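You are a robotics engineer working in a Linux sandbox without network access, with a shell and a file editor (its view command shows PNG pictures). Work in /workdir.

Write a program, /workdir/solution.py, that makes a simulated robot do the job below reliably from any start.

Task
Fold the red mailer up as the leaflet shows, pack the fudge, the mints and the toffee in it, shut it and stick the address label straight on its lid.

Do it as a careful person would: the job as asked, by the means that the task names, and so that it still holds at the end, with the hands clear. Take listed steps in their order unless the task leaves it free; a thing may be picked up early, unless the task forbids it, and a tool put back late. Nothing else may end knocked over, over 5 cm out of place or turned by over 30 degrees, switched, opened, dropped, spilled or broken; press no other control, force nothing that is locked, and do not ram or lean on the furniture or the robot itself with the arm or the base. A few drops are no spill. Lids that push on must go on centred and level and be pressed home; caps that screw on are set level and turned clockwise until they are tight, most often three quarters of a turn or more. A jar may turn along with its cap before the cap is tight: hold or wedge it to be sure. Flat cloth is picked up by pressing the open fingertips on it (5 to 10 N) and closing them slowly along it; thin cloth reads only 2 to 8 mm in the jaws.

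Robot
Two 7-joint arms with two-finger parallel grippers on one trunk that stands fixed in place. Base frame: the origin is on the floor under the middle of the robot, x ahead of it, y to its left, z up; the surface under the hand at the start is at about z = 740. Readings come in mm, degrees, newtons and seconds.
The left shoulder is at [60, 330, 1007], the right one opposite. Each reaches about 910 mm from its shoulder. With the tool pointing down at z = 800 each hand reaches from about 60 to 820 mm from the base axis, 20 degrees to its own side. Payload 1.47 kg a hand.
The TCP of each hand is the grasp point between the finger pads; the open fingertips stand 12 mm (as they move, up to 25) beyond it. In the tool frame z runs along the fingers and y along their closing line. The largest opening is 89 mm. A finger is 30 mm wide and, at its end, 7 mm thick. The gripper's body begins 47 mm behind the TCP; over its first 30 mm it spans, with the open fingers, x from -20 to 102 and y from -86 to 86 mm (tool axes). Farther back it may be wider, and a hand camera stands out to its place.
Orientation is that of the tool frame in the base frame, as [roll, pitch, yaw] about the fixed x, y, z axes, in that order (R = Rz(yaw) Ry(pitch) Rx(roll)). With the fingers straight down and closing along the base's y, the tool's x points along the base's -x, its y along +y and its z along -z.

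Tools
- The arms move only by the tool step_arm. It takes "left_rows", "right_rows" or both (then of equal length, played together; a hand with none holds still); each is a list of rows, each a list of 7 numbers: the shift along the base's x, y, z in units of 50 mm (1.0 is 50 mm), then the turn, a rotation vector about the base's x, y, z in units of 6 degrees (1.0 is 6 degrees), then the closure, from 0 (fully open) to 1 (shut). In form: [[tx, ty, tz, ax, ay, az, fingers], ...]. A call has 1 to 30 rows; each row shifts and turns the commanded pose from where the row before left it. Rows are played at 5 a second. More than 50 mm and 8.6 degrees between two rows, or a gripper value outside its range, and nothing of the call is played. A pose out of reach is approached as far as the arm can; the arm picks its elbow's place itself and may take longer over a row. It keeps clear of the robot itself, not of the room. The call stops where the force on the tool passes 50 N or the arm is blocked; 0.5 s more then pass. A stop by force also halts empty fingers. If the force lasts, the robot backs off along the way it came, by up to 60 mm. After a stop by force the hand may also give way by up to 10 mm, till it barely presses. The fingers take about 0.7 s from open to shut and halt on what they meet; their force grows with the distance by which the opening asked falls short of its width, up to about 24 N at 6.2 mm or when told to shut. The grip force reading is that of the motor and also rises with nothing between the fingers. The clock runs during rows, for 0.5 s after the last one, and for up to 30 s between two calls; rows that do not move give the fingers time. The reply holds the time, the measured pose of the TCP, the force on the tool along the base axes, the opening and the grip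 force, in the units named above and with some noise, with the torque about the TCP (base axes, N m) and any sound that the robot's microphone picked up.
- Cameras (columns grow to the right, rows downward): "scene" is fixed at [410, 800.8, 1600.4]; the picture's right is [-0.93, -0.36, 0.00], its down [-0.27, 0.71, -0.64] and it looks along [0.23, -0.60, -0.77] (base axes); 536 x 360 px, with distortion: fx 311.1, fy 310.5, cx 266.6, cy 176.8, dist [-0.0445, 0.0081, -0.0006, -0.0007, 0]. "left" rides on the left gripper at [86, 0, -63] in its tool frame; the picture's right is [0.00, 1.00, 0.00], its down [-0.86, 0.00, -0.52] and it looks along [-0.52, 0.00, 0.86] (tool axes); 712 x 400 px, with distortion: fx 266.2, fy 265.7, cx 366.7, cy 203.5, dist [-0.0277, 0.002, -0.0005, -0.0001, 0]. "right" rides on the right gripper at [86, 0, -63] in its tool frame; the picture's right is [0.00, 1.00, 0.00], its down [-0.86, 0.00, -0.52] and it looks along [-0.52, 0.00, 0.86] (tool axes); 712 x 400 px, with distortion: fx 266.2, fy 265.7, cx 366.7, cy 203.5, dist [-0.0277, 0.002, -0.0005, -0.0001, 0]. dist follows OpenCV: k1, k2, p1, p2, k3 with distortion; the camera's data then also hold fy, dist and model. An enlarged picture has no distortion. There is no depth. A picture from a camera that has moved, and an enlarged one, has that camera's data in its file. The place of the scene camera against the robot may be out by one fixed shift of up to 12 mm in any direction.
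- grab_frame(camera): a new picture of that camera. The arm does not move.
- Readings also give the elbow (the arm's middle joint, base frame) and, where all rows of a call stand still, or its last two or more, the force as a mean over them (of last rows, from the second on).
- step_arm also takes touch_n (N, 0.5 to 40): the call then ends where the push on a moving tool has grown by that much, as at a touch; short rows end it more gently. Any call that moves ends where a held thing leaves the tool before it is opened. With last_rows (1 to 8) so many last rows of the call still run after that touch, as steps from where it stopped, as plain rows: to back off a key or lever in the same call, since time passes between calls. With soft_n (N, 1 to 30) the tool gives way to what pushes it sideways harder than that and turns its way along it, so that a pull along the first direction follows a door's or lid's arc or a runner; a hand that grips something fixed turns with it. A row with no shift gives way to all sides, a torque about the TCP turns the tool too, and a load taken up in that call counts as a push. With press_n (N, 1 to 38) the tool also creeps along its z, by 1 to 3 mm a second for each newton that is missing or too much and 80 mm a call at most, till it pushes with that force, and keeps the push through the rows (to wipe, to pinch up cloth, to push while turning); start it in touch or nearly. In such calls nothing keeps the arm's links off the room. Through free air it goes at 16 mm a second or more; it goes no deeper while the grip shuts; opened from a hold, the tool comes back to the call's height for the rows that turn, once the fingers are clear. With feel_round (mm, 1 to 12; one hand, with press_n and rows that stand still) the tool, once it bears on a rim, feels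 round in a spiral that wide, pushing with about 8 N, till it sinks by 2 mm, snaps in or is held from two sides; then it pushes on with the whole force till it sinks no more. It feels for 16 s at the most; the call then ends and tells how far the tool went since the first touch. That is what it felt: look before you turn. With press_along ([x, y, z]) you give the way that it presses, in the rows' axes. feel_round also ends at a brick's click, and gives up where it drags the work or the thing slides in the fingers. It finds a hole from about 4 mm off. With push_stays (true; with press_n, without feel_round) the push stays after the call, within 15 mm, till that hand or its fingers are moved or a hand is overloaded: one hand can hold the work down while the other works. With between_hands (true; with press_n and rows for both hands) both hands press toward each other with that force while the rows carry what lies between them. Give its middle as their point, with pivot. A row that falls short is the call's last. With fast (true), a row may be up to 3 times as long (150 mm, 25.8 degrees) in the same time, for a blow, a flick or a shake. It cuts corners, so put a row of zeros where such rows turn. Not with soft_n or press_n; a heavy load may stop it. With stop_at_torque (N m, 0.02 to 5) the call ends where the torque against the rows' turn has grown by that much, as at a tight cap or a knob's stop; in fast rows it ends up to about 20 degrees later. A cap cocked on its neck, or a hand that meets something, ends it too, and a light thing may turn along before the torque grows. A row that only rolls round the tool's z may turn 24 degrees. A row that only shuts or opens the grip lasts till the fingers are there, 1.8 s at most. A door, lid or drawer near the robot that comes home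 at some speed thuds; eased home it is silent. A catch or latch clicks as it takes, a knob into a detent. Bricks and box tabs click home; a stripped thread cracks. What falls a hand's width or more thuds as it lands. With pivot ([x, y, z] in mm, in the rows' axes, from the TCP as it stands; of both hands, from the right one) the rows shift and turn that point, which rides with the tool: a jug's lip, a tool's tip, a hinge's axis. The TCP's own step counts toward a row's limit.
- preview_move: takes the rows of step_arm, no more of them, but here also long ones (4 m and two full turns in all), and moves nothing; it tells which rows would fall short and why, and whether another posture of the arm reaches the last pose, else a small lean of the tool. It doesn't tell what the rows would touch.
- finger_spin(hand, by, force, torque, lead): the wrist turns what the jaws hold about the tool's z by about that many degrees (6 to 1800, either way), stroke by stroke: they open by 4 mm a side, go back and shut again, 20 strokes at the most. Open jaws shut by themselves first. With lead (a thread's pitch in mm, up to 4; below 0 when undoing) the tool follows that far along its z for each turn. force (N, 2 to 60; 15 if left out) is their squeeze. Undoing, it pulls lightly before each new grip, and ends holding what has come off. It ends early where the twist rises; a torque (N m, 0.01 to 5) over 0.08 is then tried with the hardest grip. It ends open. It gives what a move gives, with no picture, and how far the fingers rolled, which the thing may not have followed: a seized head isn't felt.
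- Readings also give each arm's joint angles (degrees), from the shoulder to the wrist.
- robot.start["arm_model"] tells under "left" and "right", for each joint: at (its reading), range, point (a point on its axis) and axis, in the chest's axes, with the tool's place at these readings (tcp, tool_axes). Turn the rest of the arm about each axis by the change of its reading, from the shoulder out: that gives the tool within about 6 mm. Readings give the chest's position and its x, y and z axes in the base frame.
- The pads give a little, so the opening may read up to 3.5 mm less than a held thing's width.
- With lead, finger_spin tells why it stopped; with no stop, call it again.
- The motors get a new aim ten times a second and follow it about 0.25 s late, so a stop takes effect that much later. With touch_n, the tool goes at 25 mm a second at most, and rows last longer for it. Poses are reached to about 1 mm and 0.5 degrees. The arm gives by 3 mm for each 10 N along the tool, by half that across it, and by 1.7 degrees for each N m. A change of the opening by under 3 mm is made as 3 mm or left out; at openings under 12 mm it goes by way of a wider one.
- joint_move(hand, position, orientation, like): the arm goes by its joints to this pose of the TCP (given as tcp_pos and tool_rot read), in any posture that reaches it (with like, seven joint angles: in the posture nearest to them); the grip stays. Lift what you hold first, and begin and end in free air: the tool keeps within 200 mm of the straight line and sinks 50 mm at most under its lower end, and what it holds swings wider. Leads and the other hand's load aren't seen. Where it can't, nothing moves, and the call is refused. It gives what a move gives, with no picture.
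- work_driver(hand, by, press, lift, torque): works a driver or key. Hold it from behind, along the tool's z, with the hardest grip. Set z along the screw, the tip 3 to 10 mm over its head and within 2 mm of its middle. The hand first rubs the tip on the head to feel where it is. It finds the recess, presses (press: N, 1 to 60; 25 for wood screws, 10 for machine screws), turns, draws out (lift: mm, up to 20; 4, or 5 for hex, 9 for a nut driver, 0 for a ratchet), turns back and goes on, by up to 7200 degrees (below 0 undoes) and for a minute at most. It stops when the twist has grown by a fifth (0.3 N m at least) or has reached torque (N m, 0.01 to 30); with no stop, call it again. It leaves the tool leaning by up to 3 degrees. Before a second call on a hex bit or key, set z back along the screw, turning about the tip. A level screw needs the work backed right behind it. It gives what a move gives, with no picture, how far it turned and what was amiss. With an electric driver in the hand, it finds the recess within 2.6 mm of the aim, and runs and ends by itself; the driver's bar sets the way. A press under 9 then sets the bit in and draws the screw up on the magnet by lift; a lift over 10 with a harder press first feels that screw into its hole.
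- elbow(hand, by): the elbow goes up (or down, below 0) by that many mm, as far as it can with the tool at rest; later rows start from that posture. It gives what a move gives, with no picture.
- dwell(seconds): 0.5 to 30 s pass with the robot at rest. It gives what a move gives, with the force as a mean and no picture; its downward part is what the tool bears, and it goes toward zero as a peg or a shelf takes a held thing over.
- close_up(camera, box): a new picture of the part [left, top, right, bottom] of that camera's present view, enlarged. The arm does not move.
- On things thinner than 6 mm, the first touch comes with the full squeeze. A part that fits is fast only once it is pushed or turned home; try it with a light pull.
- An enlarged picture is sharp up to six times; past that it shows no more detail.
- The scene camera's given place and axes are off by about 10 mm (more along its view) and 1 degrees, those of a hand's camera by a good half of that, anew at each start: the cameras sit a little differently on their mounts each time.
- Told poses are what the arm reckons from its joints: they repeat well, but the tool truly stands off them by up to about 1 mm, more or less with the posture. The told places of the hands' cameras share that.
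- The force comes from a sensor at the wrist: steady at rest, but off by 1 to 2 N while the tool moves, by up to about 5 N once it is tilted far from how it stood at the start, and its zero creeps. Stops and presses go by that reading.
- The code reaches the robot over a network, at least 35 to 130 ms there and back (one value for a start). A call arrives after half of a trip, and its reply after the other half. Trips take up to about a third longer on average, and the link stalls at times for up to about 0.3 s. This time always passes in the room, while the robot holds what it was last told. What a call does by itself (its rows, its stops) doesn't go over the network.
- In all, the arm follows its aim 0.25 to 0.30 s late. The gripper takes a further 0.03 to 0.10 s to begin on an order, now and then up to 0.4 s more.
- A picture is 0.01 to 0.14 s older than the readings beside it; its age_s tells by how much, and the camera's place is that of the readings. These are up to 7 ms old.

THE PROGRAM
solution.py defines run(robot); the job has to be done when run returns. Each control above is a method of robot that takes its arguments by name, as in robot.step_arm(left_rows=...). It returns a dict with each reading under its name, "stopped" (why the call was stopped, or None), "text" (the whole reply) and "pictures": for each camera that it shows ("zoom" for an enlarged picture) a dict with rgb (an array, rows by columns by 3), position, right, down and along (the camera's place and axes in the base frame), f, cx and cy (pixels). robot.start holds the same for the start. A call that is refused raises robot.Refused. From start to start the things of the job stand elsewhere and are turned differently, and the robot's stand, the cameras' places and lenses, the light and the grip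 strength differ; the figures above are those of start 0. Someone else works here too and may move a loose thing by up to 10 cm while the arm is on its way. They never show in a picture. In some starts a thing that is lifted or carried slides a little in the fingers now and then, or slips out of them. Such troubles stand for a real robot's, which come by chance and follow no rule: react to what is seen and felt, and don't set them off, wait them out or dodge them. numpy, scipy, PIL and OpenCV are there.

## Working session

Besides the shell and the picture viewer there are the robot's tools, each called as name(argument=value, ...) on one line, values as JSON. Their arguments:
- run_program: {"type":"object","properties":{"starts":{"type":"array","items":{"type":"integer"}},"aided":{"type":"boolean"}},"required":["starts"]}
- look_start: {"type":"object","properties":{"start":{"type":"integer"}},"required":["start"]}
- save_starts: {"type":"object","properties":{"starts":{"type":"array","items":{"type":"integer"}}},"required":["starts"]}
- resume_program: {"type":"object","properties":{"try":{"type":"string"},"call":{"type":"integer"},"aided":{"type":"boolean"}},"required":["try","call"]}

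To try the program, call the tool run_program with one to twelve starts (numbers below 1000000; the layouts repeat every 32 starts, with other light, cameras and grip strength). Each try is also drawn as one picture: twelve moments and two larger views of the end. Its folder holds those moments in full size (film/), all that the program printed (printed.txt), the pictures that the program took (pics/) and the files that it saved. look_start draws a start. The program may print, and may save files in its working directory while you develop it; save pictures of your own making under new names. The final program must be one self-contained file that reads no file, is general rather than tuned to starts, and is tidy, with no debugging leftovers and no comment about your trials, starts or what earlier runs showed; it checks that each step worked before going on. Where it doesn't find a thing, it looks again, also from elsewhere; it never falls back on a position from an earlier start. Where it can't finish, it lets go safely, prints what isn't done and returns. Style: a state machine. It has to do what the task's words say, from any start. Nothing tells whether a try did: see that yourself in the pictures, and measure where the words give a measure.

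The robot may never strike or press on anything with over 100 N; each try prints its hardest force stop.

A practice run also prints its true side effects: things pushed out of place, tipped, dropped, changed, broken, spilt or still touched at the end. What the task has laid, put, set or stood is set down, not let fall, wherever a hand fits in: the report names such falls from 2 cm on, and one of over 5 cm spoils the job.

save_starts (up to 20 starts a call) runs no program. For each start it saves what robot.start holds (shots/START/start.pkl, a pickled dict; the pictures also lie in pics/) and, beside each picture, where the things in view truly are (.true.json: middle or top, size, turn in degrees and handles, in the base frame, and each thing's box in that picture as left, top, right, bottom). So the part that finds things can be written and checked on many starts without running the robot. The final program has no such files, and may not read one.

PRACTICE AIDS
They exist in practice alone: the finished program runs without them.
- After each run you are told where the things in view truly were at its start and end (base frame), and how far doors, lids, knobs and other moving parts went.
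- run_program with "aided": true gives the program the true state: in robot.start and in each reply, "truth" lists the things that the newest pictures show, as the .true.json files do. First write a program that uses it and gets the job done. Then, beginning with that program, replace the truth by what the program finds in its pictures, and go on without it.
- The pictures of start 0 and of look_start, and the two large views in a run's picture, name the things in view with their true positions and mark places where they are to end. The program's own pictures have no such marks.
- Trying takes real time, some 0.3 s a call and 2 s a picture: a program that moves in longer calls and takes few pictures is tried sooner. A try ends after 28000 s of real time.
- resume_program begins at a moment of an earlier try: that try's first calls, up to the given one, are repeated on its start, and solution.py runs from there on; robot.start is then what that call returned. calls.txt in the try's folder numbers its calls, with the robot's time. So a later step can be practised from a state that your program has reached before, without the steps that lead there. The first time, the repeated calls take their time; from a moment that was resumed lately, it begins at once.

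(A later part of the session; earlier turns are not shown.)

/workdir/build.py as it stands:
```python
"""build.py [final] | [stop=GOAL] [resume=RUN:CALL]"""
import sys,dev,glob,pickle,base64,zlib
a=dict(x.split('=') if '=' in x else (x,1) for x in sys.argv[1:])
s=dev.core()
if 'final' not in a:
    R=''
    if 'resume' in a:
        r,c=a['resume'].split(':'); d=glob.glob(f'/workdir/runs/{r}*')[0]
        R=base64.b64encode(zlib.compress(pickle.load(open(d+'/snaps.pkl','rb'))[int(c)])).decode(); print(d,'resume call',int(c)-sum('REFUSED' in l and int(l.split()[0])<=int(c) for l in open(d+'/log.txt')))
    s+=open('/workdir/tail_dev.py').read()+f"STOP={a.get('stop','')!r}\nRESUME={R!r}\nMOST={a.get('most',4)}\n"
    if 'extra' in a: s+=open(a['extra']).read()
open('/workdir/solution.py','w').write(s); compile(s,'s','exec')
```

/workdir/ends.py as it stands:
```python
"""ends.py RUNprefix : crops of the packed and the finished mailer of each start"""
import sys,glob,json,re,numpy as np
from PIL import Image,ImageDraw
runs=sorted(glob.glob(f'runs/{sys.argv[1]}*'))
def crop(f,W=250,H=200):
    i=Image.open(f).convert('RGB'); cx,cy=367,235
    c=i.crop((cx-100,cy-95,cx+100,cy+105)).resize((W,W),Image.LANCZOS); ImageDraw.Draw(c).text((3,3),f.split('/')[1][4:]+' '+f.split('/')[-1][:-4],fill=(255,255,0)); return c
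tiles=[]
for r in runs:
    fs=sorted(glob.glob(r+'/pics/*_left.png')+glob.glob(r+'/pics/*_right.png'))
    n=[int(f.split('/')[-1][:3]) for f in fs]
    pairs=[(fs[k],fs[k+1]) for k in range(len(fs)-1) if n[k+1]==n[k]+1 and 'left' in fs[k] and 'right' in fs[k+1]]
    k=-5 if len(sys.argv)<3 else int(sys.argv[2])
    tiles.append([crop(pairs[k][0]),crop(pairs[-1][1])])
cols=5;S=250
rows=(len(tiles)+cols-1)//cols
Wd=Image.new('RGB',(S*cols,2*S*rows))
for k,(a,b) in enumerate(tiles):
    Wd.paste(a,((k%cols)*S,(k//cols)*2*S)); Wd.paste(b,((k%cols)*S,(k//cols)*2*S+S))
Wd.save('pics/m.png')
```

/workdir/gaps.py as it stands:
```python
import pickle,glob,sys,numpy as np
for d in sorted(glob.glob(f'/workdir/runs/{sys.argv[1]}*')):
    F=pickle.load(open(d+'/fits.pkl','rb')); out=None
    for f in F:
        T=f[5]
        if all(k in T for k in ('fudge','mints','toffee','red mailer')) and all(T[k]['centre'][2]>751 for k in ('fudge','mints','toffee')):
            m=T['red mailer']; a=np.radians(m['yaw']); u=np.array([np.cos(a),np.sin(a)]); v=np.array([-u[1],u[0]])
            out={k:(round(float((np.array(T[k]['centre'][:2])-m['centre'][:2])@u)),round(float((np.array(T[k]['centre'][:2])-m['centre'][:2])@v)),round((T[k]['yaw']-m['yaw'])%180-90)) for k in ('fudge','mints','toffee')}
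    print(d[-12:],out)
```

run_program(starts=[209,210,215,129], aided=true)

```text
start 209: the program ran to its end; ended at 847 s after 373 calls; force stops 0; side effects: none; picture: runs/082_start209/film.png
truly, at the start (base frame, mm): red mailer middle [414.0, 116.0, 741.0], turned -118.0 degrees; fudge middle [415.0, 533.0, 749.0], turned -53.0 degrees; red mailer inside top [418.0, 114.0, 743.0], turned -118.0 degrees; mints middle [584.0, 361.0, 749.0], turned -72.0 degrees; toffee middle [428.0, -277.0, 749.0], turned -135.0 degrees; address label middle [550.0, -248.0, 810.0], turned -80.0 degrees; red mailer right lid wing middle [517.0, -67.0, 741.0], turned to 0.0 degrees (shut 90.0, open 0.0); red mailer lid middle [569.0, 34.0, 741.0], turned to -0.0 degrees (shut 90.0, open 0.0); red mailer right back ear middle [432.0, -36.0, 741.0], turned to 0.0 degrees (shut 90.0, open 0.0); red mailer tuck flap middle [642.0, -4.0, 741.0], turned to -0.0 degrees (shut 90.0, open 0.0); red mailer left front ear middle [396.0, 268.0, 741.0], turned to -0.0 degrees (shut 90.0, open 0.0); label stand middle [559.0, -246.0, 775.0], turned -80.0 degrees; red mailer back wall middle [492.0, 75.0, 741.0], turned to -0.0 degrees (shut 90.0, open 0.0); red mailer left wall top middle [491.0, 261.0, 741.0], turned to 0.0 degrees (shut 90.0, open 0.0); red mailer left inner wall middle [506.0, 290.0, 741.0], turned to 0.0 degrees (shut 90.0, open 0.0); red mailer left outer wall middle [476.0, 233.0, 741.0], turned to -0.0 degrees (shut 90.0, open 0.0)
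truly, at the end (base frame, mm): address label middle [431.0, 65.0, 800.0], turned -91.0 degrees; red mailer left wall top middle [431.0, 190.0, 800.0], turned to 88.8 degrees (shut 90.0, open 0.0); red mailer left lid wing middle [431.0, 182.0, 776.0], turned to 89.9 degrees (shut 90.0, open 0.0); red mailer left outer wall middle [431.0, 194.0, 771.0], turned to 89.5 degrees (shut 90.0, open 0.0); red mailer left inner wall middle [431.0, 187.0, 771.0], turned to 90.5 degrees (shut 90.0, open 0.0); red mailer lid middle [431.0, 90.0, 797.0], turned to 91.4 degrees (shut 90.0, open 0.0); label stand middle [559.0, -246.0, 775.0], turned -80.0 degrees; red mailer front wall middle [371.0, 91.0, 770.0], turned to 89.4 degrees (shut 90.0, open 0.0); red mailer back wall middle [489.0, 90.0, 771.0], turned to 90.9 degrees (shut 90.0, open 0.0); red mailer right wall top middle [429.0, -10.0, 799.0], turned to 91.1 degrees (shut 90.0, open 0.0); red mailer right outer wall middle [429.0, -13.0, 771.0], turned to 89.5 degrees (shut 90.0, open 0.0); red mailer right lid wing middle [430.0, -2.0, 776.0], turned to 90.1 degrees (shut 90.0, open 0.0); red mailer right inner wall middle [429.0, -6.0, 771.0], turned to 88.2 degrees (shut 90.0, open 0.0)
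truly, parts that move: red mailer right lid wing turns from 90 (shut) to 0 (open) degrees: 0 at the start, 0 to 172 on the way, 90.1 at the end; red mailer lid turns from 90 (shut) to 0 (open) degrees: -0 at the start, -0.9 to 91.5 on the way, 91.4 at the end; red mailer right back ear turns from 90 (shut) to 0 (open) degrees: 0 at the start, -37.8 to 168.3 on the way, 89.5 at the end; red mailer tuck flap turns from 90 (shut) to 0 (open) degrees: -0 at the start, -0.5 to 98.9 on the way, 88.1 at the end; red mailer left front ear turns from 90 (shut) to 0 (open) degrees: -0 at the start, -76.5 to 172 on the way, 89.5 at the end; red mailer back wall turns from 90 (shut) to 0 (open) degrees: -0 at the start, -0.8 to 152.4 on the way, 90.9 at the end; red mailer left wall top turns from 90 (shut) to 0 (open) degrees: 0 at the start, -0.1 to 89 on the way, 88.8 at the end; red mailer left inner wall turns from 90 (shut) to 0 (open) degrees: 0 at the start, 0 to 104.6 on the way, 90.5 at the end
0 0s survey
11 15s clear_table
22 38s clear_table
22 38s place_blank
     met[88, 96, 94, 93] (356,2,-92) err(0,0,-0)
52 80s lift_lid
     met[87] (352,2,-93) err(0,-0,-0) back=43/43
66 121s crease_back
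     met[95] (345,3,-91) err(-0,0,-0) back=85/85 Lbe=-17/-18 Rbe=-17/-18
85 171s crease_front
     met[94] (344,1,-88) err(0,0,-0) front=85/85 Lfe=-36/-36 Rfe=-35/-36
104 221s fold_ears
     met[82, 93] (437,91,-90) err(-0,1,-0) Rfe=90/90 Rbe=90/87
130 288s fold_ears
     met[94] (436,91,-90) err(1,1,-0) Lfe=90/90 Lbe=90/88
155 356s fold_side
     met[92] (436,91,-90) err(1,1,-0) front=89/90 Louter=90/90 Ltop=86/89 Linner=94/90
188 428s fold_side
     met[85] (437,92,-90) err(0,1,-0) Router=90/90 Rtop=86/91 Rinner=94/88
216 494s pack
     met[91] (438,91,-90) err(1,0,-0)
233 530s pack
244 545s pack
     met[90] (438,91,-90) err(1,0,-0)
268 591s pack
     met[90] (438,92,-90) err(1,1,-0)
285 626s fold_wing
     met[88] (439,92,-90) err(-0,1,-0) Rwing=88/90
301 668s fold_wing
     met[87] (440,92,-91) err(1,2,0) Lwing=104/90
319 714s shut_lid
     met[90] (433,93,-90) err(1,2,-0) back=91/91 lid=89/91 flap=74/88
337 761s stick_label
     met[99] (433,89,-90) err(3,-1,-0)
369 832s check_label
     met[78] (430,91,-91) err(0,1,-1)
The mailer is packed, shut and labelled.
end 373 847.1

start 210: the program ran to its end; ended at 808 s after 358 calls; force stops 0; side effects: none; picture: runs/082_start210/film.png
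truly, at the start (base frame, mm): red mailer middle [520.0, 41.0, 741.0], turned -116.0 degrees; fudge middle [670.0, 250.0, 749.0], turned -27.0 degrees; red mailer inside top [523.0, 39.0, 743.0], turned -116.0 degrees; mints middle [476.0, 449.0, 749.0], turned 121.0 degrees; toffee middle [629.0, -434.0, 749.0], turned -47.0 degrees; address label middle [695.0, -230.0, 810.0], turned -74.0 degrees; red mailer right inner wall middle [435.0, -136.0, 741.0], turned to 0.0 degrees (shut 90.0, open 0.0); red mailer right wall top middle [448.0, -108.0, 741.0], turned to 0.0 degrees (shut 90.0, open 0.0); red mailer right outer wall middle [462.0, -78.0, 741.0], turned to -0.0 degrees (shut 90.0, open 0.0); red mailer right back ear middle [543.0, -110.0, 741.0], turned to 0.0 degrees (shut 90.0, open 0.0); red mailer right front ear middle [387.0, -35.0, 741.0], turned to -0.0 degrees (shut 90.0, open 0.0); red mailer left front ear middle [496.0, 192.0, 741.0], turned to -0.0 degrees (shut 90.0, open 0.0); red mailer front wall middle [441.0, 79.0, 741.0], turned to 0.0 degrees (shut 90.0, open 0.0); red mailer right lid wing middle [629.0, -137.0, 741.0], turned to 0.0 degrees (shut 90.0, open 0.0); red mailer left outer wall middle [577.0, 161.0, 741.0], turned to -0.0 degrees (shut 90.0, open 0.0); red mailer left wall top middle [591.0, 190.0, 741.0], turned to 0.0 degrees (shut 90.0, open 0.0)
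truly, at the end (base frame, mm): address label middle [465.0, -58.0, 799.0], turned -88.0 degrees; red mailer right wall top middle [466.0, -140.0, 800.0], turned to 89.0 degrees (shut 90.0, open 0.0); red mailer right outer wall middle [466.0, -143.0, 771.0], turned to 89.5 degrees (shut 90.0, open 0.0); red mailer right lid wing middle [466.0, -132.0, 776.0], turned to 89.3 degrees (shut 90.0, open 0.0); red mailer right inner wall middle [465.0, -136.0, 771.0], turned to 90.3 degrees (shut 90.0, open 0.0); red mailer left wall top middle [460.0, 60.0, 800.0], turned to 89.9 degrees (shut 90.0, open 0.0); red mailer lid middle [463.0, -40.0, 797.0], turned to 91.5 degrees (shut 90.0, open 0.0); red mailer left outer wall middle [460.0, 64.0, 771.0], turned to 89.5 degrees (shut 90.0, open 0.0); red mailer left lid wing middle [460.0, 52.0, 776.0], turned to 90.2 degrees (shut 90.0, open 0.0); red mailer left inner wall middle [460.0, 57.0, 771.0], turned to 89.4 degrees (shut 90.0, open 0.0); red mailer front wall middle [403.0, -41.0, 770.0], turned to 89.4 degrees (shut 90.0, open 0.0); red mailer tuck flap middle [406.0, -41.0, 769.0], turned to 88.0 degrees (shut 90.0, open 0.0); red mailer back wall middle [521.0, -38.0, 771.0], turned to 90.8 degrees (shut 90.0, open 0.0); label stand middle [704.0, -227.0, 775.0], turned -74.0 degrees
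truly, parts that move: red mailer right inner wall turns from 90 (shut) to 0 (open) degrees: 0 at the start, 0 to 109.8 on the way, 90.3 at the end; red mailer right wall top turns from 90 (shut) to 0 (open) degrees: 0 at the start, -0.5 to 97.8 on the way, 89 at the end; red mailer right outer wall turns from 90 (shut) to 0 (open) degrees: -0 at the start, -0.1 to 90.4 on the way, 89.5 at the end; red mailer right back ear turns from 90 (shut) to 0 (open) degrees: 0 at the start, -45 to 170.3 on the way, 89.5 at the end; red mailer right front ear turns from 90 (shut) to 0 (open) degrees: -0 at the start, -74.7 to 172 on the way, 89.5 at the end; red mailer left front ear turns from 90 (shut) to 0 (open) degrees: -0 at the start, -74.7 to 172 on the way, 89.5 at the end; red mailer front wall turns from 90 (shut) to 0 (open) degrees: 0 at the start, -4.6 to 160.2 on the way, 89.4 at the end; red mailer right lid wing turns from 90 (shut) to 0 (open) degrees: 0 at the start, 0 to 172 on the way, 89.3 at the end
0 0s survey
9 10s clear_table
20 32s clear_table
20 32s place_blank
     met[99, 100, 100, 100] (454,-1,-92) err(0,-1,1)
50 72s lift_lid
     met[92] (453,-1,-94) err(0,-0,0) back=43/44
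64 113s crease_back
     met[97] (444,-0,-91) err(1,-0,0) back=88/88 Lbe=-22/-23 Rbe=-23/-22
80 152s crease_front
     met[96] (440,-1,-88) err(0,-0,0) front=84/84 Lfe=-35/-35 Rfe=-36/-35
101 208s fold_ears
     met[86, 96] (463,-40,-90) err(1,-1,0) Rfe=90/90 Rbe=90/89
127 273s fold_ears
     met[96] (464,-39,-89) err(1,-0,1) Lfe=90/90 Lbe=90/88
150 335s fold_side
     met[93] (465,-40,-90) err(0,-1,0) front=89/90 Louter=90/90 Ltop=86/90 Linner=94/89
178 399s fold_side
     met[93] (469,-39,-89) err(2,-0,-0) Router=90/90 Rtop=86/89 Rinner=94/90
213 476s pack
     met[95] (468,-39,-89) err(1,-0,-0)
231 513s pack
     met[94] (468,-39,-89) err(1,-0,-0)
255 558s pack
     met[97] (468,-39,-89) err(1,-0,-0)
272 592s fold_wing
     met[91] (471,-39,-89) err(1,-0,0) Rwing=82/89
288 633s fold_wing
     met[93] (474,-39,-89) err(0,-1,0) Lwing=97/90
304 674s shut_lid
     met[82] (467,-39,-88) err(1,0,-0) lid=89/91 flap=75/88
324 727s stick_label
     met[98] (466,-39,-89) err(3,1,-1)
354 794s check_label
     met[97] (463,-40,-88) err(0,0,-0)
The mailer is packed, shut and labelled.
end 358 807.8

start 215: the program ran to its end; ended at 848 s after 374 calls; force stops 0; side effects: none; picture: runs/082_start215/film.png
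truly, at the start (base frame, mm): red mailer middle [492.0, -5.0, 741.0], turned -111.0 degrees; fudge middle [643.0, 236.0, 749.0], turned 138.0 degrees; red mailer inside top [495.0, -7.0, 743.0], turned -111.0 degrees; mints middle [507.0, 342.0, 749.0], turned 106.0 degrees; toffee middle [469.0, -346.0, 749.0], turned -105.0 degrees; address label middle [638.0, -324.0, 810.0], turned -109.0 degrees; red mailer right inner wall middle [421.0, -189.0, 741.0], turned to 0.0 degrees (shut 90.0, open 0.0); red mailer right wall top middle [433.0, -160.0, 741.0], turned to 0.0 degrees (shut 90.0, open 0.0); red mailer right outer wall middle [444.0, -129.0, 741.0], turned to -0.0 degrees (shut 90.0, open 0.0); red mailer right back ear middle [528.0, -154.0, 741.0], turned to 0.0 degrees (shut 90.0, open 0.0); red mailer right front ear middle [366.0, -92.0, 741.0], turned to -0.0 degrees (shut 90.0, open 0.0); red mailer right lid wing middle [615.0, -174.0, 741.0], turned to 0.0 degrees (shut 90.0, open 0.0); label stand middle [647.0, -327.0, 775.0], turned -109.0 degrees; red mailer left front ear middle [455.0, 143.0, 741.0], turned to -0.0 degrees (shut 90.0, open 0.0); red mailer back wall middle [574.0, -37.0, 741.0], turned to -0.0 degrees (shut 90.0, open 0.0); red mailer left wall top middle [550.0, 149.0, 741.0], turned to 0.0 degrees (shut 90.0, open 0.0)
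truly, at the end (base frame, mm): address label middle [411.0, -25.0, 799.0], turned -92.0 degrees; red mailer right wall top middle [403.0, -101.0, 800.0], turned to 89.3 degrees (shut 90.0, open 0.0); red mailer left wall top middle [411.0, 99.0, 800.0], turned to 88.2 degrees (shut 90.0, open 0.0); red mailer right outer wall middle [403.0, -105.0, 771.0], turned to 89.5 degrees (shut 90.0, open 0.0); red mailer right lid wing middle [404.0, -93.0, 776.0], turned to 89.5 degrees (shut 90.0, open 0.0); red mailer left outer wall middle [411.0, 102.0, 771.0], turned to 89.5 degrees (shut 90.0, open 0.0); red mailer right inner wall middle [403.0, -97.0, 771.0], turned to 90.0 degrees (shut 90.0, open 0.0); red mailer left lid wing middle [411.0, 91.0, 776.0], turned to 90.1 degrees (shut 90.0, open 0.0); red mailer left inner wall middle [411.0, 95.0, 771.0], turned to 91.1 degrees (shut 90.0, open 0.0); red mailer lid middle [408.0, -1.0, 797.0], turned to 91.5 degrees (shut 90.0, open 0.0); label stand middle [647.0, -327.0, 775.0], turned -109.0 degrees; red mailer back wall middle [466.0, -4.0, 771.0], turned to 90.8 degrees (shut 90.0, open 0.0); red mailer front wall middle [348.0, 1.0, 770.0], turned to 89.4 degrees (shut 90.0, open 0.0)
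truly, parts that move: red mailer right inner wall turns from 90 (shut) to 0 (open) degrees: 0 at the start, 0 to 110.1 on the way, 90 at the end; red mailer right wall top turns from 90 (shut) to 0 (open) degrees: 0 at the start, -0.6 to 94.4 on the way, 89.3 at the end; red mailer right outer wall turns from 90 (shut) to 0 (open) degrees: -0 at the start, -0.1 to 90.5 on the way, 89.5 at the end; red mailer right back ear turns from 90 (shut) to 0 (open) degrees: 0 at the start, -46.9 to 168.9 on the way, 89.5 at the end; red mailer right front ear turns from 90 (shut) to 0 (open) degrees: -0 at the start, -76.5 to 172 on the way, 89.5 at the end; red mailer right lid wing turns from 90 (shut) to 0 (open) degrees: 0 at the start, 0 to 172 on the way, 89.5 at the end; red mailer left front ear turns from 90 (shut) to 0 (open) degrees: -0 at the start, -76.5 to 172 on the way, 89.5 at the end; red mailer back wall turns from 90 (shut) to 0 (open) degrees: -0 at the start, -0.6 to 154.8 on the way, 90.8 at the end
0 0s survey
9 9s clear_table
9 9s place_blank
     met[99, 100, 99, 99, 99] (403,-0,-91) err(0,1,-0)
48 67s lift_lid
     met[92] (400,-1,-93) err(-0,0,-0) back=43/43
62 108s crease_back
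     met[97] (393,0,-91) err(-0,0,-0) back=88/88 Lbe=-24/-24 Rbe=-24/-24
82 160s crease_front
     met[96] (390,-1,-89) err(0,-0,-1) front=85/85 Lfe=-37/-36 Rfe=-36/-36
103 214s fold_ears
     met[84, 97] (415,0,-90) err(-0,0,-0) Rfe=89/90 Rbe=90/88
129 278s fold_ears
     met[96] (414,0,-91) err(0,0,-1) Lfe=90/90 Lbe=90/89
152 339s fold_side
     met[94] (416,-0,-91) err(1,-0,-0) Louter=90/90 Ltop=86/89 Linner=94/91
180 403s fold_side
     met[93] (417,1,-91) err(0,1,-0) Router=90/90 Rtop=86/90 Rinner=94/90
209 466s pack
pack: the fingers don't get round the fudge
213 476s recover
     met[96] (417,0,-91) err(-0,0,-0)
217 492s pack
     met[96] (417,0,-91) err(0,0,-0)
237 530s pack
     met[96] (417,0,-91) err(0,0,-0)
259 573s pack
pack: the mints slipped out
267 587s recover
     met[96] (417,0,-91) err(0,0,-0)
271 599s pack
     met[96] (417,-0,-91) err(0,-0,-0)
288 633s fold_wing
     met[97] (418,1,-92) err(-0,1,-1) Rwing=90/90
304 674s fold_wing
     met[92] (421,1,-92) err(0,-0,0) Lwing=77/90
320 714s shut_lid
     met[81] (410,-0,-93) err(-0,-0,-1) front=91/89 lid=90/91 flap=74/88
340 768s stick_label
     met[97] (410,-1,-93) err(3,-0,-1)
370 836s check_label
     met[97] (407,-1,-93) err(0,-0,-1)
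The mailer is packed, shut and labelled.
end 374 848.2

start 129: the program ran to its end; ended at 877 s after 397 calls; force stops 0; side effects: none; picture: runs/082_start129/film.png
truly, at the start (base frame, mm): red mailer middle [462.0, -130.0, 741.0], turned -127.0 degrees; fudge middle [385.0, 335.0, 749.0], turned -103.0 degrees; red mailer inside top [466.0, -132.0, 743.0], turned -127.0 degrees; mints middle [342.0, 212.0, 749.0], turned -90.0 degrees; toffee middle [461.0, -408.0, 749.0], turned 131.0 degrees; address label middle [575.0, -445.0, 810.0], turned -104.0 degrees; red mailer right back ear middle [456.0, -282.0, 741.0], turned to 0.0 degrees (shut 90.0, open 0.0); red mailer right lid wing middle [535.0, -326.0, 741.0], turned to 0.0 degrees (shut 90.0, open 0.0); label stand middle [584.0, -448.0, 775.0], turned -104.0 degrees; red mailer right inner wall middle [344.0, -287.0, 741.0], turned to 0.0 degrees (shut 90.0, open 0.0); red mailer right wall top middle [363.0, -261.0, 741.0], turned to 0.0 degrees (shut 90.0, open 0.0); red mailer right outer wall middle [383.0, -236.0, 741.0], turned to -0.0 degrees (shut 90.0, open 0.0); red mailer lid middle [602.0, -234.0, 741.0], turned to -0.0 degrees (shut 90.0, open 0.0); red mailer back wall middle [533.0, -183.0, 741.0], turned to -0.0 degrees (shut 90.0, open 0.0); red mailer tuck flap middle [668.0, -284.0, 741.0], turned to -0.0 degrees (shut 90.0, open 0.0); red mailer left front ear middle [469.0, 23.0, 741.0], turned to -0.0 degrees (shut 90.0, open 0.0)
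truly, at the end (base frame, mm): address label middle [338.0, -34.0, 799.0], turned -94.0 degrees; red mailer right wall top middle [334.0, -110.0, 799.0], turned to 92.5 degrees (shut 90.0, open 0.0); red mailer left wall top middle [348.0, 90.0, 800.0], turned to 89.1 degrees (shut 90.0, open 0.0); mailer leaflet middle [636.0, 344.0, 873.0], turned -109.0 degrees; red mailer right outer wall middle [334.0, -113.0, 771.0], turned to 89.5 degrees (shut 90.0, open 0.0); red mailer right lid wing middle [335.0, -102.0, 776.0], turned to 89.9 degrees (shut 90.0, open 0.0); red mailer right inner wall middle [334.0, -106.0, 771.0], turned to 86.8 degrees (shut 90.0, open 0.0); red mailer left outer wall middle [348.0, 93.0, 771.0], turned to 89.5 degrees (shut 90.0, open 0.0); red mailer left lid wing middle [347.0, 82.0, 776.0], turned to 90.0 degrees (shut 90.0, open 0.0); red mailer left inner wall middle [347.0, 86.0, 771.0], turned to 90.2 degrees (shut 90.0, open 0.0); red mailer lid middle [341.0, -10.0, 797.0], turned to 91.5 degrees (shut 90.0, open 0.0); label stand middle [584.0, -448.0, 775.0], turned -104.0 degrees; red mailer back wall middle [399.0, -14.0, 771.0], turned to 90.8 degrees (shut 90.0, open 0.0); red mailer tuck flap middle [285.0, -6.0, 769.0], turned to 88.0 degrees (shut 90.0, open 0.0); red mailer front wall middle [282.0, -6.0, 770.0], turned to 89.4 degrees (shut 90.0, open 0.0)
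truly, parts that move: red mailer right back ear turns from 90 (shut) to 0 (open) degrees: 0 at the start, -43.6 to 167 on the way, 89.5 at the end; red mailer right lid wing turns from 90 (shut) to 0 (open) degrees: 0 at the start, 0 to 172 on the way, 89.9 at the end; red mailer right inner wall turns from 90 (shut) to 0 (open) degrees: 0 at the start, 0 to 98.9 on the way, 86.8 at the end; red mailer right wall top turns from 90 (shut) to 0 (open) degrees: 0 at the start, 0 to 95 on the way, 92.5 at the end; red mailer right outer wall turns from 90 (shut) to 0 (open) degrees: -0 at the start, -0 to 90.5 on the way, 89.5 at the end; red mailer lid turns from 90 (shut) to 0 (open) degrees: -0 at the start, -0.6 to 91.5 on the way, 91.5 at the end; red mailer back wall turns from 90 (shut) to 0 (open) degrees: -0 at the start, -1.6 to 154.4 on the way, 90.8 at the end; red mailer tuck flap turns from 90 (shut) to 0 (open) degrees: -0 at the start, -1.1 to 99.3 on the way, 88 at the end
0 0s survey
11 15s clear_table
22 40s clear_table
33 57s clear_table
33 57s place_blank
     met[96, 94, 96, 96, 98] (354,-11,-92) err(0,0,0)
73 116s lift_lid
     met[92] (352,-10,-90) err(0,0,-0) back=43/43
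89 163s crease_back
     met[97] (348,-11,-92) err(1,-1,0) back=86/86 Lbe=-21/-22 Rbe=-22/-22
108 213s crease_front
     met[95] (346,-10,-95) err(0,0,0) front=85/85 Lfe=-36/-36 Rfe=-36/-36
127 262s fold_ears
     met[94] (348,-9,-94) err(1,-0,-0) Rfe=90/90 Rbe=89/86
154 329s fold_ears
     met[95] (348,-9,-94) err(1,-0,-0) Lfe=89/90 Lbe=90/88
179 394s fold_side
     met[87] (348,-10,-94) err(0,-1,-0) front=90/90 Louter=90/90 Ltop=86/89 Linner=94/90
207 454s fold_side
     met[89] (350,-8,-94) err(2,1,0) Router=90/90 Rtop=86/93 Rinner=94/87
235 516s pack
     met[91] (348,-10,-94) err(-1,0,0)
254 554s pack
pack: the toffee slipped out
264 572s recover
     met[92] (349,-10,-94) err(-0,-0,0)
270 594s pack
     met[92] (349,-10,-94) err(-0,-1,0)
296 637s pack
     met[89] (349,-10,-94) err(-0,-1,0)
313 672s fold_wing
     met[86] (352,-11,-94) err(-0,-1,0) Rwing=92/90
329 710s fold_wing
     met[88] (353,-10,-94) err(0,-0,0) Lwing=98/90
345 750s shut_lid
     met[95] (343,-10,-94) err(0,-0,0) lid=90/91 flap=74/88
363 798s stick_label
     met[99] (343,-11,-94) err(2,-1,0)
393 864s check_label
     met[96] (341,-11,-94) err(-0,-1,0)
The mailer is packed, shut and labelled.
end 397 876.6
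```

```bash
cd /workdir && python3 gaps.py 082; python3 ends.py 082; grep -h "carry:\|spread:" runs/082_start209/log.txt | tail -14
```

```text
082_start129 {'fudge': (-53, 2, -1), 'mints': (-1, 3, 1), 'toffee': (56, 3, 1)}
082_start209 {'fudge': (-56, 3, -2), 'mints': (-1, 1, 0), 'toffee': (54, 3, 1)}
082_start210 {'fudge': (-56, 1, -1), 'mints': (-1, 2, -1), 'toffee': (54, 2, 1)}
082_start215 {'fudge': (-56, 4, -2), 'mints': (0, 3, -1), 'toffee': (57, 5, 4)}
254 566s step_ pack:1699 carry:1645 |r [38.  3. 73.] F[-0. -0. -1.] g48.0
255 570s step_ pack:1699 carry:1646 |r [37.  3.  9.] F[-0. -0. -0.] g48.0 q[ 47  26  0 119 -16  28 -119]
256 571s step_ pack:1699 carry:1653 jaws:308 |r [38.  4.  8.] F[-0. -0.  0.] g54.1
257 572s step_ pack:1699 carry:1654 |r [ 37. -10. 120.] F[-0. -0.  0.] g70.4
259 574s step_ pack:1707 spread:1673 |r [ 0.  4. 30.] F[-0. -0. -0.] g0.0
260 576s step_ pack:1707 spread:1674 |r [ 0.  3. 16.] F[-0. -0.  0.] g0.0
261 578s step_ pack:1707 spread:1675 |r [ 0.  3. 16.] F[ 0. -0.  2.] g43.5
262 579s step_ pack:1707 spread:1676 |r [ 0.  3. 16.] F[-1. -1.  1.] g35.5
263 580s step_ pack:1707 spread:1677 lift:1249 |r [  1.   4. 101.] F[-0. -0.  0.] g35.5
275 610s step_ pack:1699 carry:1639 |l [  1.   2. 102.] F[ 0. -0. -0.] g48.0
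276 610s step_ pack:1699 carry:1645 |l [ 1.  2. 73.] F[ 0. -0. -1.] g48.0
277 613s step_ pack:1699 carry:1646 |l [ 0.  2. 25.] F[ 1.  0. -1.] g48.0
278 614s step_ pack:1699 carry:1653 jaws:308 |l [ 1.  2. 26.] F[ 0. -2.  3.] g54.4
279 616s step_ pack:1699 carry:1654 |l [  0. -11. 120.] F[ 1. -0.  0.] g70.1
```

View /workdir/pics/m.png

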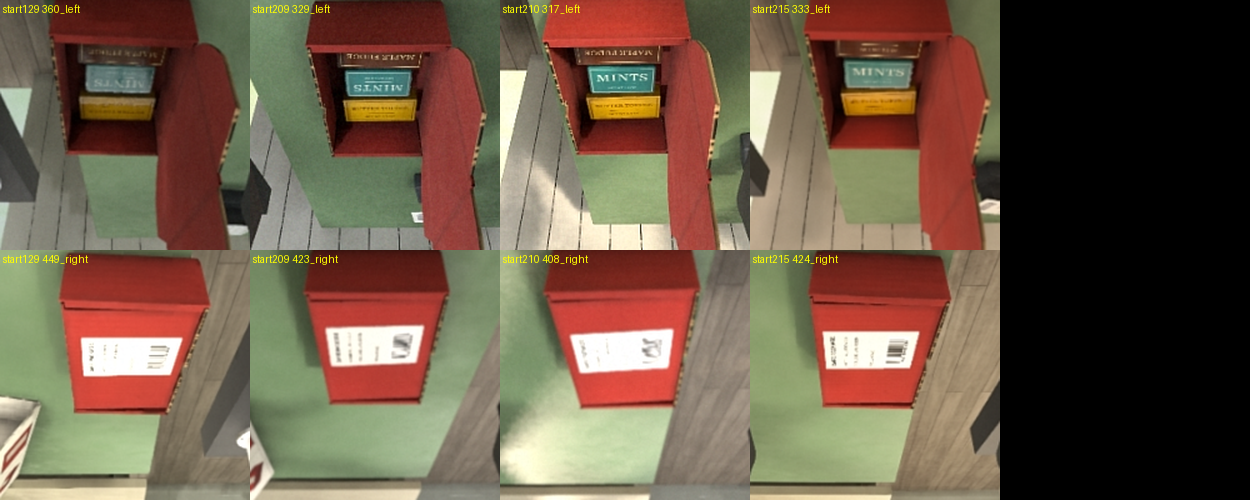

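```bash
cd /workdir && python3 build.py final && cp solution.py final_083.py && wc -l solution.py && awk 'length>120' solution.py | wc -l && grep -n "truth\|open(\|pickle" solution.py | head
```

```text
1801 solution.py
0
```

run_program(starts=[224,225,227,229,231,235,238,241,244,248,251,254])

```text
start 224: the program ran to its end; ended at 872 s after 374 calls; force stops 0; side effects: none; picture: runs/083_start224/film.png
truly, at the start (base frame, mm): red mailer middle [525.0, 89.0, 741.0], turned -85.0 degrees; fudge middle [573.0, 452.0, 749.0], turned 178.0 degrees; red mailer inside top [529.0, 90.0, 743.0], turned -85.0 degrees; mints middle [502.0, 538.0, 749.0], turned -22.0 degrees; toffee middle [504.0, -200.0, 749.0], turned -159.0 degrees; address label middle [749.0, -229.0, 810.0], turned -56.0 degrees; red mailer left inner wall middle [506.0, 285.0, 741.0], turned to 0.0 degrees (shut 90.0, open 0.0); red mailer left wall top middle [509.0, 253.0, 741.0], turned to 0.0 degrees (shut 90.0, open 0.0); red mailer left back ear middle [599.0, 223.0, 741.0], turned to 0.0 degrees (shut 90.0, open 0.0); red mailer left outer wall middle [512.0, 221.0, 741.0], turned to -0.0 degrees (shut 90.0, open 0.0); red mailer left lid wing middle [689.0, 218.0, 741.0], turned to 0.0 degrees (shut 90.0, open 0.0); red mailer right front ear middle [450.0, -44.0, 741.0], turned to -0.0 degrees (shut 90.0, open 0.0); red mailer left front ear middle [426.0, 206.0, 741.0], turned to -0.0 degrees (shut 90.0, open 0.0); red mailer right wall top middle [540.0, -75.0, 741.0], turned to 0.0 degrees (shut 90.0, open 0.0); red mailer right outer wall middle [537.0, -43.0, 741.0], turned to -0.0 degrees (shut 90.0, open 0.0); red mailer right inner wall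 middle [543.0, -107.0, 741.0], turned to 0.0 degrees (shut 90.0, open 0.0)
truly, at the end (base frame, mm): address label middle [461.0, -20.0, 799.0], turned -87.0 degrees; red mailer right wall top middle [462.0, -102.0, 800.0], turned to 89.5 degrees (shut 90.0, open 0.0); red mailer left wall top middle [453.0, 98.0, 800.0], turned to 88.7 degrees (shut 90.0, open 0.0); red mailer right outer wall middle [462.0, -106.0, 771.0], turned to 89.5 degrees (shut 90.0, open 0.0); red mailer left outer wall middle [453.0, 101.0, 771.0], turned to 89.5 degrees (shut 90.0, open 0.0); red mailer right lid wing middle [462.0, -94.0, 776.0], turned to 90.3 degrees (shut 90.0, open 0.0); red mailer left lid wing middle [454.0, 90.0, 776.0], turned to 89.8 degrees (shut 90.0, open 0.0); red mailer right inner wall middle [462.0, -98.0, 771.0], turned to 89.8 degrees (shut 90.0, open 0.0); red mailer left inner wall middle [453.0, 94.0, 771.0], turned to 90.6 degrees (shut 90.0, open 0.0); red mailer lid middle [459.0, -2.0, 797.0], turned to 91.5 degrees (shut 90.0, open 0.0); red mailer front wall middle [399.0, -5.0, 770.0], turned to 89.4 degrees (shut 90.0, open 0.0); red mailer tuck flap middle [402.0, -5.0, 769.0], turned to 88.0 degrees (shut 90.0, open 0.0); red mailer back wall middle [516.0, 1.0, 771.0], turned to 90.8 degrees (shut 90.0, open 0.0)
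truly, parts that move: red mailer left inner wall turns from 90 (shut) to 0 (open) degrees: 0 at the start, 0 to 109.5 on the way, 90.6 at the end; red mailer left wall top turns from 90 (shut) to 0 (open) degrees: 0 at the start, -0.5 to 92.9 on the way, 88.7 at the end; red mailer left back ear turns from 90 (shut) to 0 (open) degrees: 0 at the start, -48.5 to 168.8 on the way, 89.5 at the end; red mailer left outer wall turns from 90 (shut) to 0 (open) degrees: -0 at the start, -0.2 to 90.4 on the way, 89.5 at the end; red mailer left lid wing turns from 90 (shut) to 0 (open) degrees: 0 at the start, 0 to 172 on the way, 89.8 at the end; red mailer right front ear turns from 90 (shut) to 0 (open) degrees: -0 at the start, -76.1 to 172 on the way, 89.5 at the end; red mailer left front ear turns from 90 (shut) to 0 (open) degrees: -0 at the start, -76.1 to 172 on the way, 89.5 at the end; red mailer right wall top turns from 90 (shut) to 0 (open) degrees: 0 at the start, 0 to 94.9 on the way, 89.5 at the end
pack: the fingers haven't got the fudge
The mailer is packed, shut and labelled.

start 225: the program ran to its end; ended at 950 s after 418 calls; force stops 0; side effects: none; picture: runs/083_start225/film.png
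truly, at the start (base frame, mm): red mailer middle [462.0, -130.0, 741.0], turned -127.0 degrees; fudge middle [385.0, 335.0, 749.0], turned -103.0 degrees; red mailer inside top [466.0, -132.0, 743.0], turned -127.0 degrees; mints middle [342.0, 212.0, 749.0], turned -90.0 degrees; toffee middle [461.0, -408.0, 749.0], turned 131.0 degrees; address label middle [575.0, -445.0, 810.0], turned -104.0 degrees; red mailer left front ear middle [469.0, 23.0, 741.0], turned to -0.0 degrees (shut 90.0, open 0.0); red mailer left wall top middle [561.0, 2.0, 741.0], turned to 0.0 degrees (shut 90.0, open 0.0); red mailer left inner wall middle [580.0, 28.0, 741.0], turned to 0.0 degrees (shut 90.0, open 0.0); red mailer left outer wall middle [542.0, -24.0, 741.0], turned to -0.0 degrees (shut 90.0, open 0.0); red mailer front wall middle [392.0, -77.0, 741.0], turned to 0.0 degrees (shut 90.0, open 0.0); red mailer right wall top middle [363.0, -261.0, 741.0], turned to 0.0 degrees (shut 90.0, open 0.0); red mailer right back ear middle [456.0, -282.0, 741.0], turned to 0.0 degrees (shut 90.0, open 0.0); red mailer right inner wall middle [344.0, -287.0, 741.0], turned to 0.0 degrees (shut 90.0, open 0.0); red mailer right outer wall middle [383.0, -236.0, 741.0], turned to -0.0 degrees (shut 90.0, open 0.0); red mailer left back ear middle [607.0, -81.0, 741.0], turned to 0.0 degrees (shut 90.0, open 0.0)
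truly, at the end (base frame, mm): address label middle [353.0, -20.0, 800.0], turned -94.0 degrees; red mailer left wall top middle [359.0, 103.0, 800.0], turned to 89.5 degrees (shut 90.0, open 0.0); red mailer right wall top middle [346.0, -98.0, 799.0], turned to 91.0 degrees (shut 90.0, open 0.0); mailer leaflet middle [639.0, 342.0, 873.0], turned -108.0 degrees; red mailer left outer wall middle [359.0, 106.0, 771.0], turned to 89.5 degrees (shut 90.0, open 0.0); red mailer left lid wing middle [359.0, 93.0, 776.0], turned to 94.8 degrees (shut 90.0, open 0.0); red mailer left inner wall middle [359.0, 99.0, 771.0], turned to 89.8 degrees (shut 90.0, open 0.0); red mailer right outer wall middle [346.0, -101.0, 771.0], turned to 89.5 degrees (shut 90.0, open 0.0); red mailer right lid wing middle [347.0, -89.0, 776.0], turned to 90.1 degrees (shut 90.0, open 0.0); red mailer right inner wall middle [347.0, -94.0, 771.0], turned to 88.3 degrees (shut 90.0, open 0.0); red mailer lid middle [353.0, 2.0, 797.0], turned to 91.5 degrees (shut 90.0, open 0.0); label stand middle [584.0, -448.0, 775.0], turned -104.0 degrees; red mailer back wall middle [411.0, -1.0, 771.0], turned to 90.8 degrees (shut 90.0, open 0.0); red mailer front wall middle [293.0, 6.0, 770.0], turned to 89.4 degrees (shut 90.0, open 0.0); red mailer tuck flap middle [297.0, 6.0, 769.0], turned to 88.0 degrees (shut 90.0, open 0.0)
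truly, parts that move: red mailer left front ear turns from 90 (shut) to 0 (open) degrees: -0 at the start, -76.3 to 172 on the way, 89.5 at the end; red mailer left wall top turns from 90 (shut) to 0 (open) degrees: 0 at the start, -0.5 to 94.8 on the way, 89.5 at the end; red mailer left inner wall turns from 90 (shut) to 0 (open) degrees: 0 at the start, 0 to 110 on the way, 89.8 at the end; red mailer left outer wall turns from 90 (shut) to 0 (open) degrees: -0 at the start, -0.1 to 90.5 on the way, 89.5 at the end; red mailer front wall turns from 90 (shut) to 0 (open) degrees: 0 at the start, -5.2 to 160.7 on the way, 89.4 at the end; red mailer right wall top turns from 90 (shut) to 0 (open) degrees: 0 at the start, 0 to 94.5 on the way, 91 at the end; red mailer right back ear turns from 90 (shut) to 0 (open) degrees: 0 at the start, -55 to 169.2 on the way, 89.5 at the end; red mailer right inner wall turns from 90 (shut) to 0 (open) degrees: 0 at the start, 0 to 100.3 on the way, 88.3 at the end
pack: the fudge slipped out
The mailer is packed, shut and labelled.

start 227: the program ran to its end; ended at 1271 s after 498 calls; force stops 0; side effects: none; picture: runs/083_start227/film.png
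truly, at the start (base frame, mm): red mailer middle [542.0, 93.0, 741.0], turned -84.0 degrees; fudge middle [764.0, 316.0, 749.0], turned 36.0 degrees; red mailer inside top [546.0, 93.0, 743.0], turned -84.0 degrees; mints middle [511.0, 415.0, 749.0], turned 114.0 degrees; toffee middle [857.0, -85.0, 749.0], turned -29.0 degrees; address label middle [682.0, -317.0, 810.0], turned -108.0 degrees; red mailer right wall top middle [558.0, -71.0, 741.0], turned to 0.0 degrees (shut 90.0, open 0.0); red mailer right inner wall middle [561.0, -103.0, 741.0], turned to 0.0 degrees (shut 90.0, open 0.0); red mailer right outer wall middle [555.0, -39.0, 741.0], turned to -0.0 degrees (shut 90.0, open 0.0); red mailer right front ear middle [468.0, -41.0, 741.0], turned to -0.0 degrees (shut 90.0, open 0.0); red mailer right back ear middle [641.0, -24.0, 741.0], turned to 0.0 degrees (shut 90.0, open 0.0); red mailer left inner wall middle [522.0, 289.0, 741.0], turned to 0.0 degrees (shut 90.0, open 0.0); red mailer left wall top middle [525.0, 257.0, 741.0], turned to 0.0 degrees (shut 90.0, open 0.0); red mailer left front ear middle [443.0, 210.0, 741.0], turned to -0.0 degrees (shut 90.0, open 0.0); red mailer left outer wall middle [528.0, 225.0, 741.0], turned to -0.0 degrees (shut 90.0, open 0.0); red mailer front wall middle [454.0, 84.0, 741.0], turned to 0.0 degrees (shut 90.0, open 0.0)
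truly, at the end (base frame, mm): address label middle [510.0, 11.0, 799.0], turned -90.0 degrees; red mailer left wall top middle [507.0, 128.0, 800.0], turned to 88.8 degrees (shut 90.0, open 0.0); red mailer left outer wall middle [507.0, 131.0, 771.0], turned to 89.5 degrees (shut 90.0, open 0.0); red mailer left lid wing middle [508.0, 120.0, 776.0], turned to 89.8 degrees (shut 90.0, open 0.0); red mailer left inner wall middle [507.0, 124.0, 771.0], turned to 90.5 degrees (shut 90.0, open 0.0); red mailer right wall top middle [508.0, -73.0, 800.0], turned to 89.2 degrees (shut 90.0, open 0.0); red mailer right outer wall middle [508.0, -76.0, 771.0], turned to 89.5 degrees (shut 90.0, open 0.0); red mailer right lid wing middle [508.0, -64.0, 776.0], turned to 89.9 degrees (shut 90.0, open 0.0); red mailer right inner wall middle [508.0, -69.0, 771.0], turned to 90.1 degrees (shut 90.0, open 0.0); red mailer lid middle [508.0, 28.0, 797.0], turned to 91.5 degrees (shut 90.0, open 0.0); red mailer front wall middle [448.0, 28.0, 770.0], turned to 89.4 degrees (shut 90.0, open 0.0); red mailer tuck flap middle [451.0, 28.0, 769.0], turned to 88.0 degrees (shut 90.0, open 0.0); label stand middle [690.0, -320.0, 775.0], turned -108.0 degrees; red mailer back wall middle [566.0, 28.0, 771.0], turned to 90.8 degrees (shut 90.0, open 0.0)
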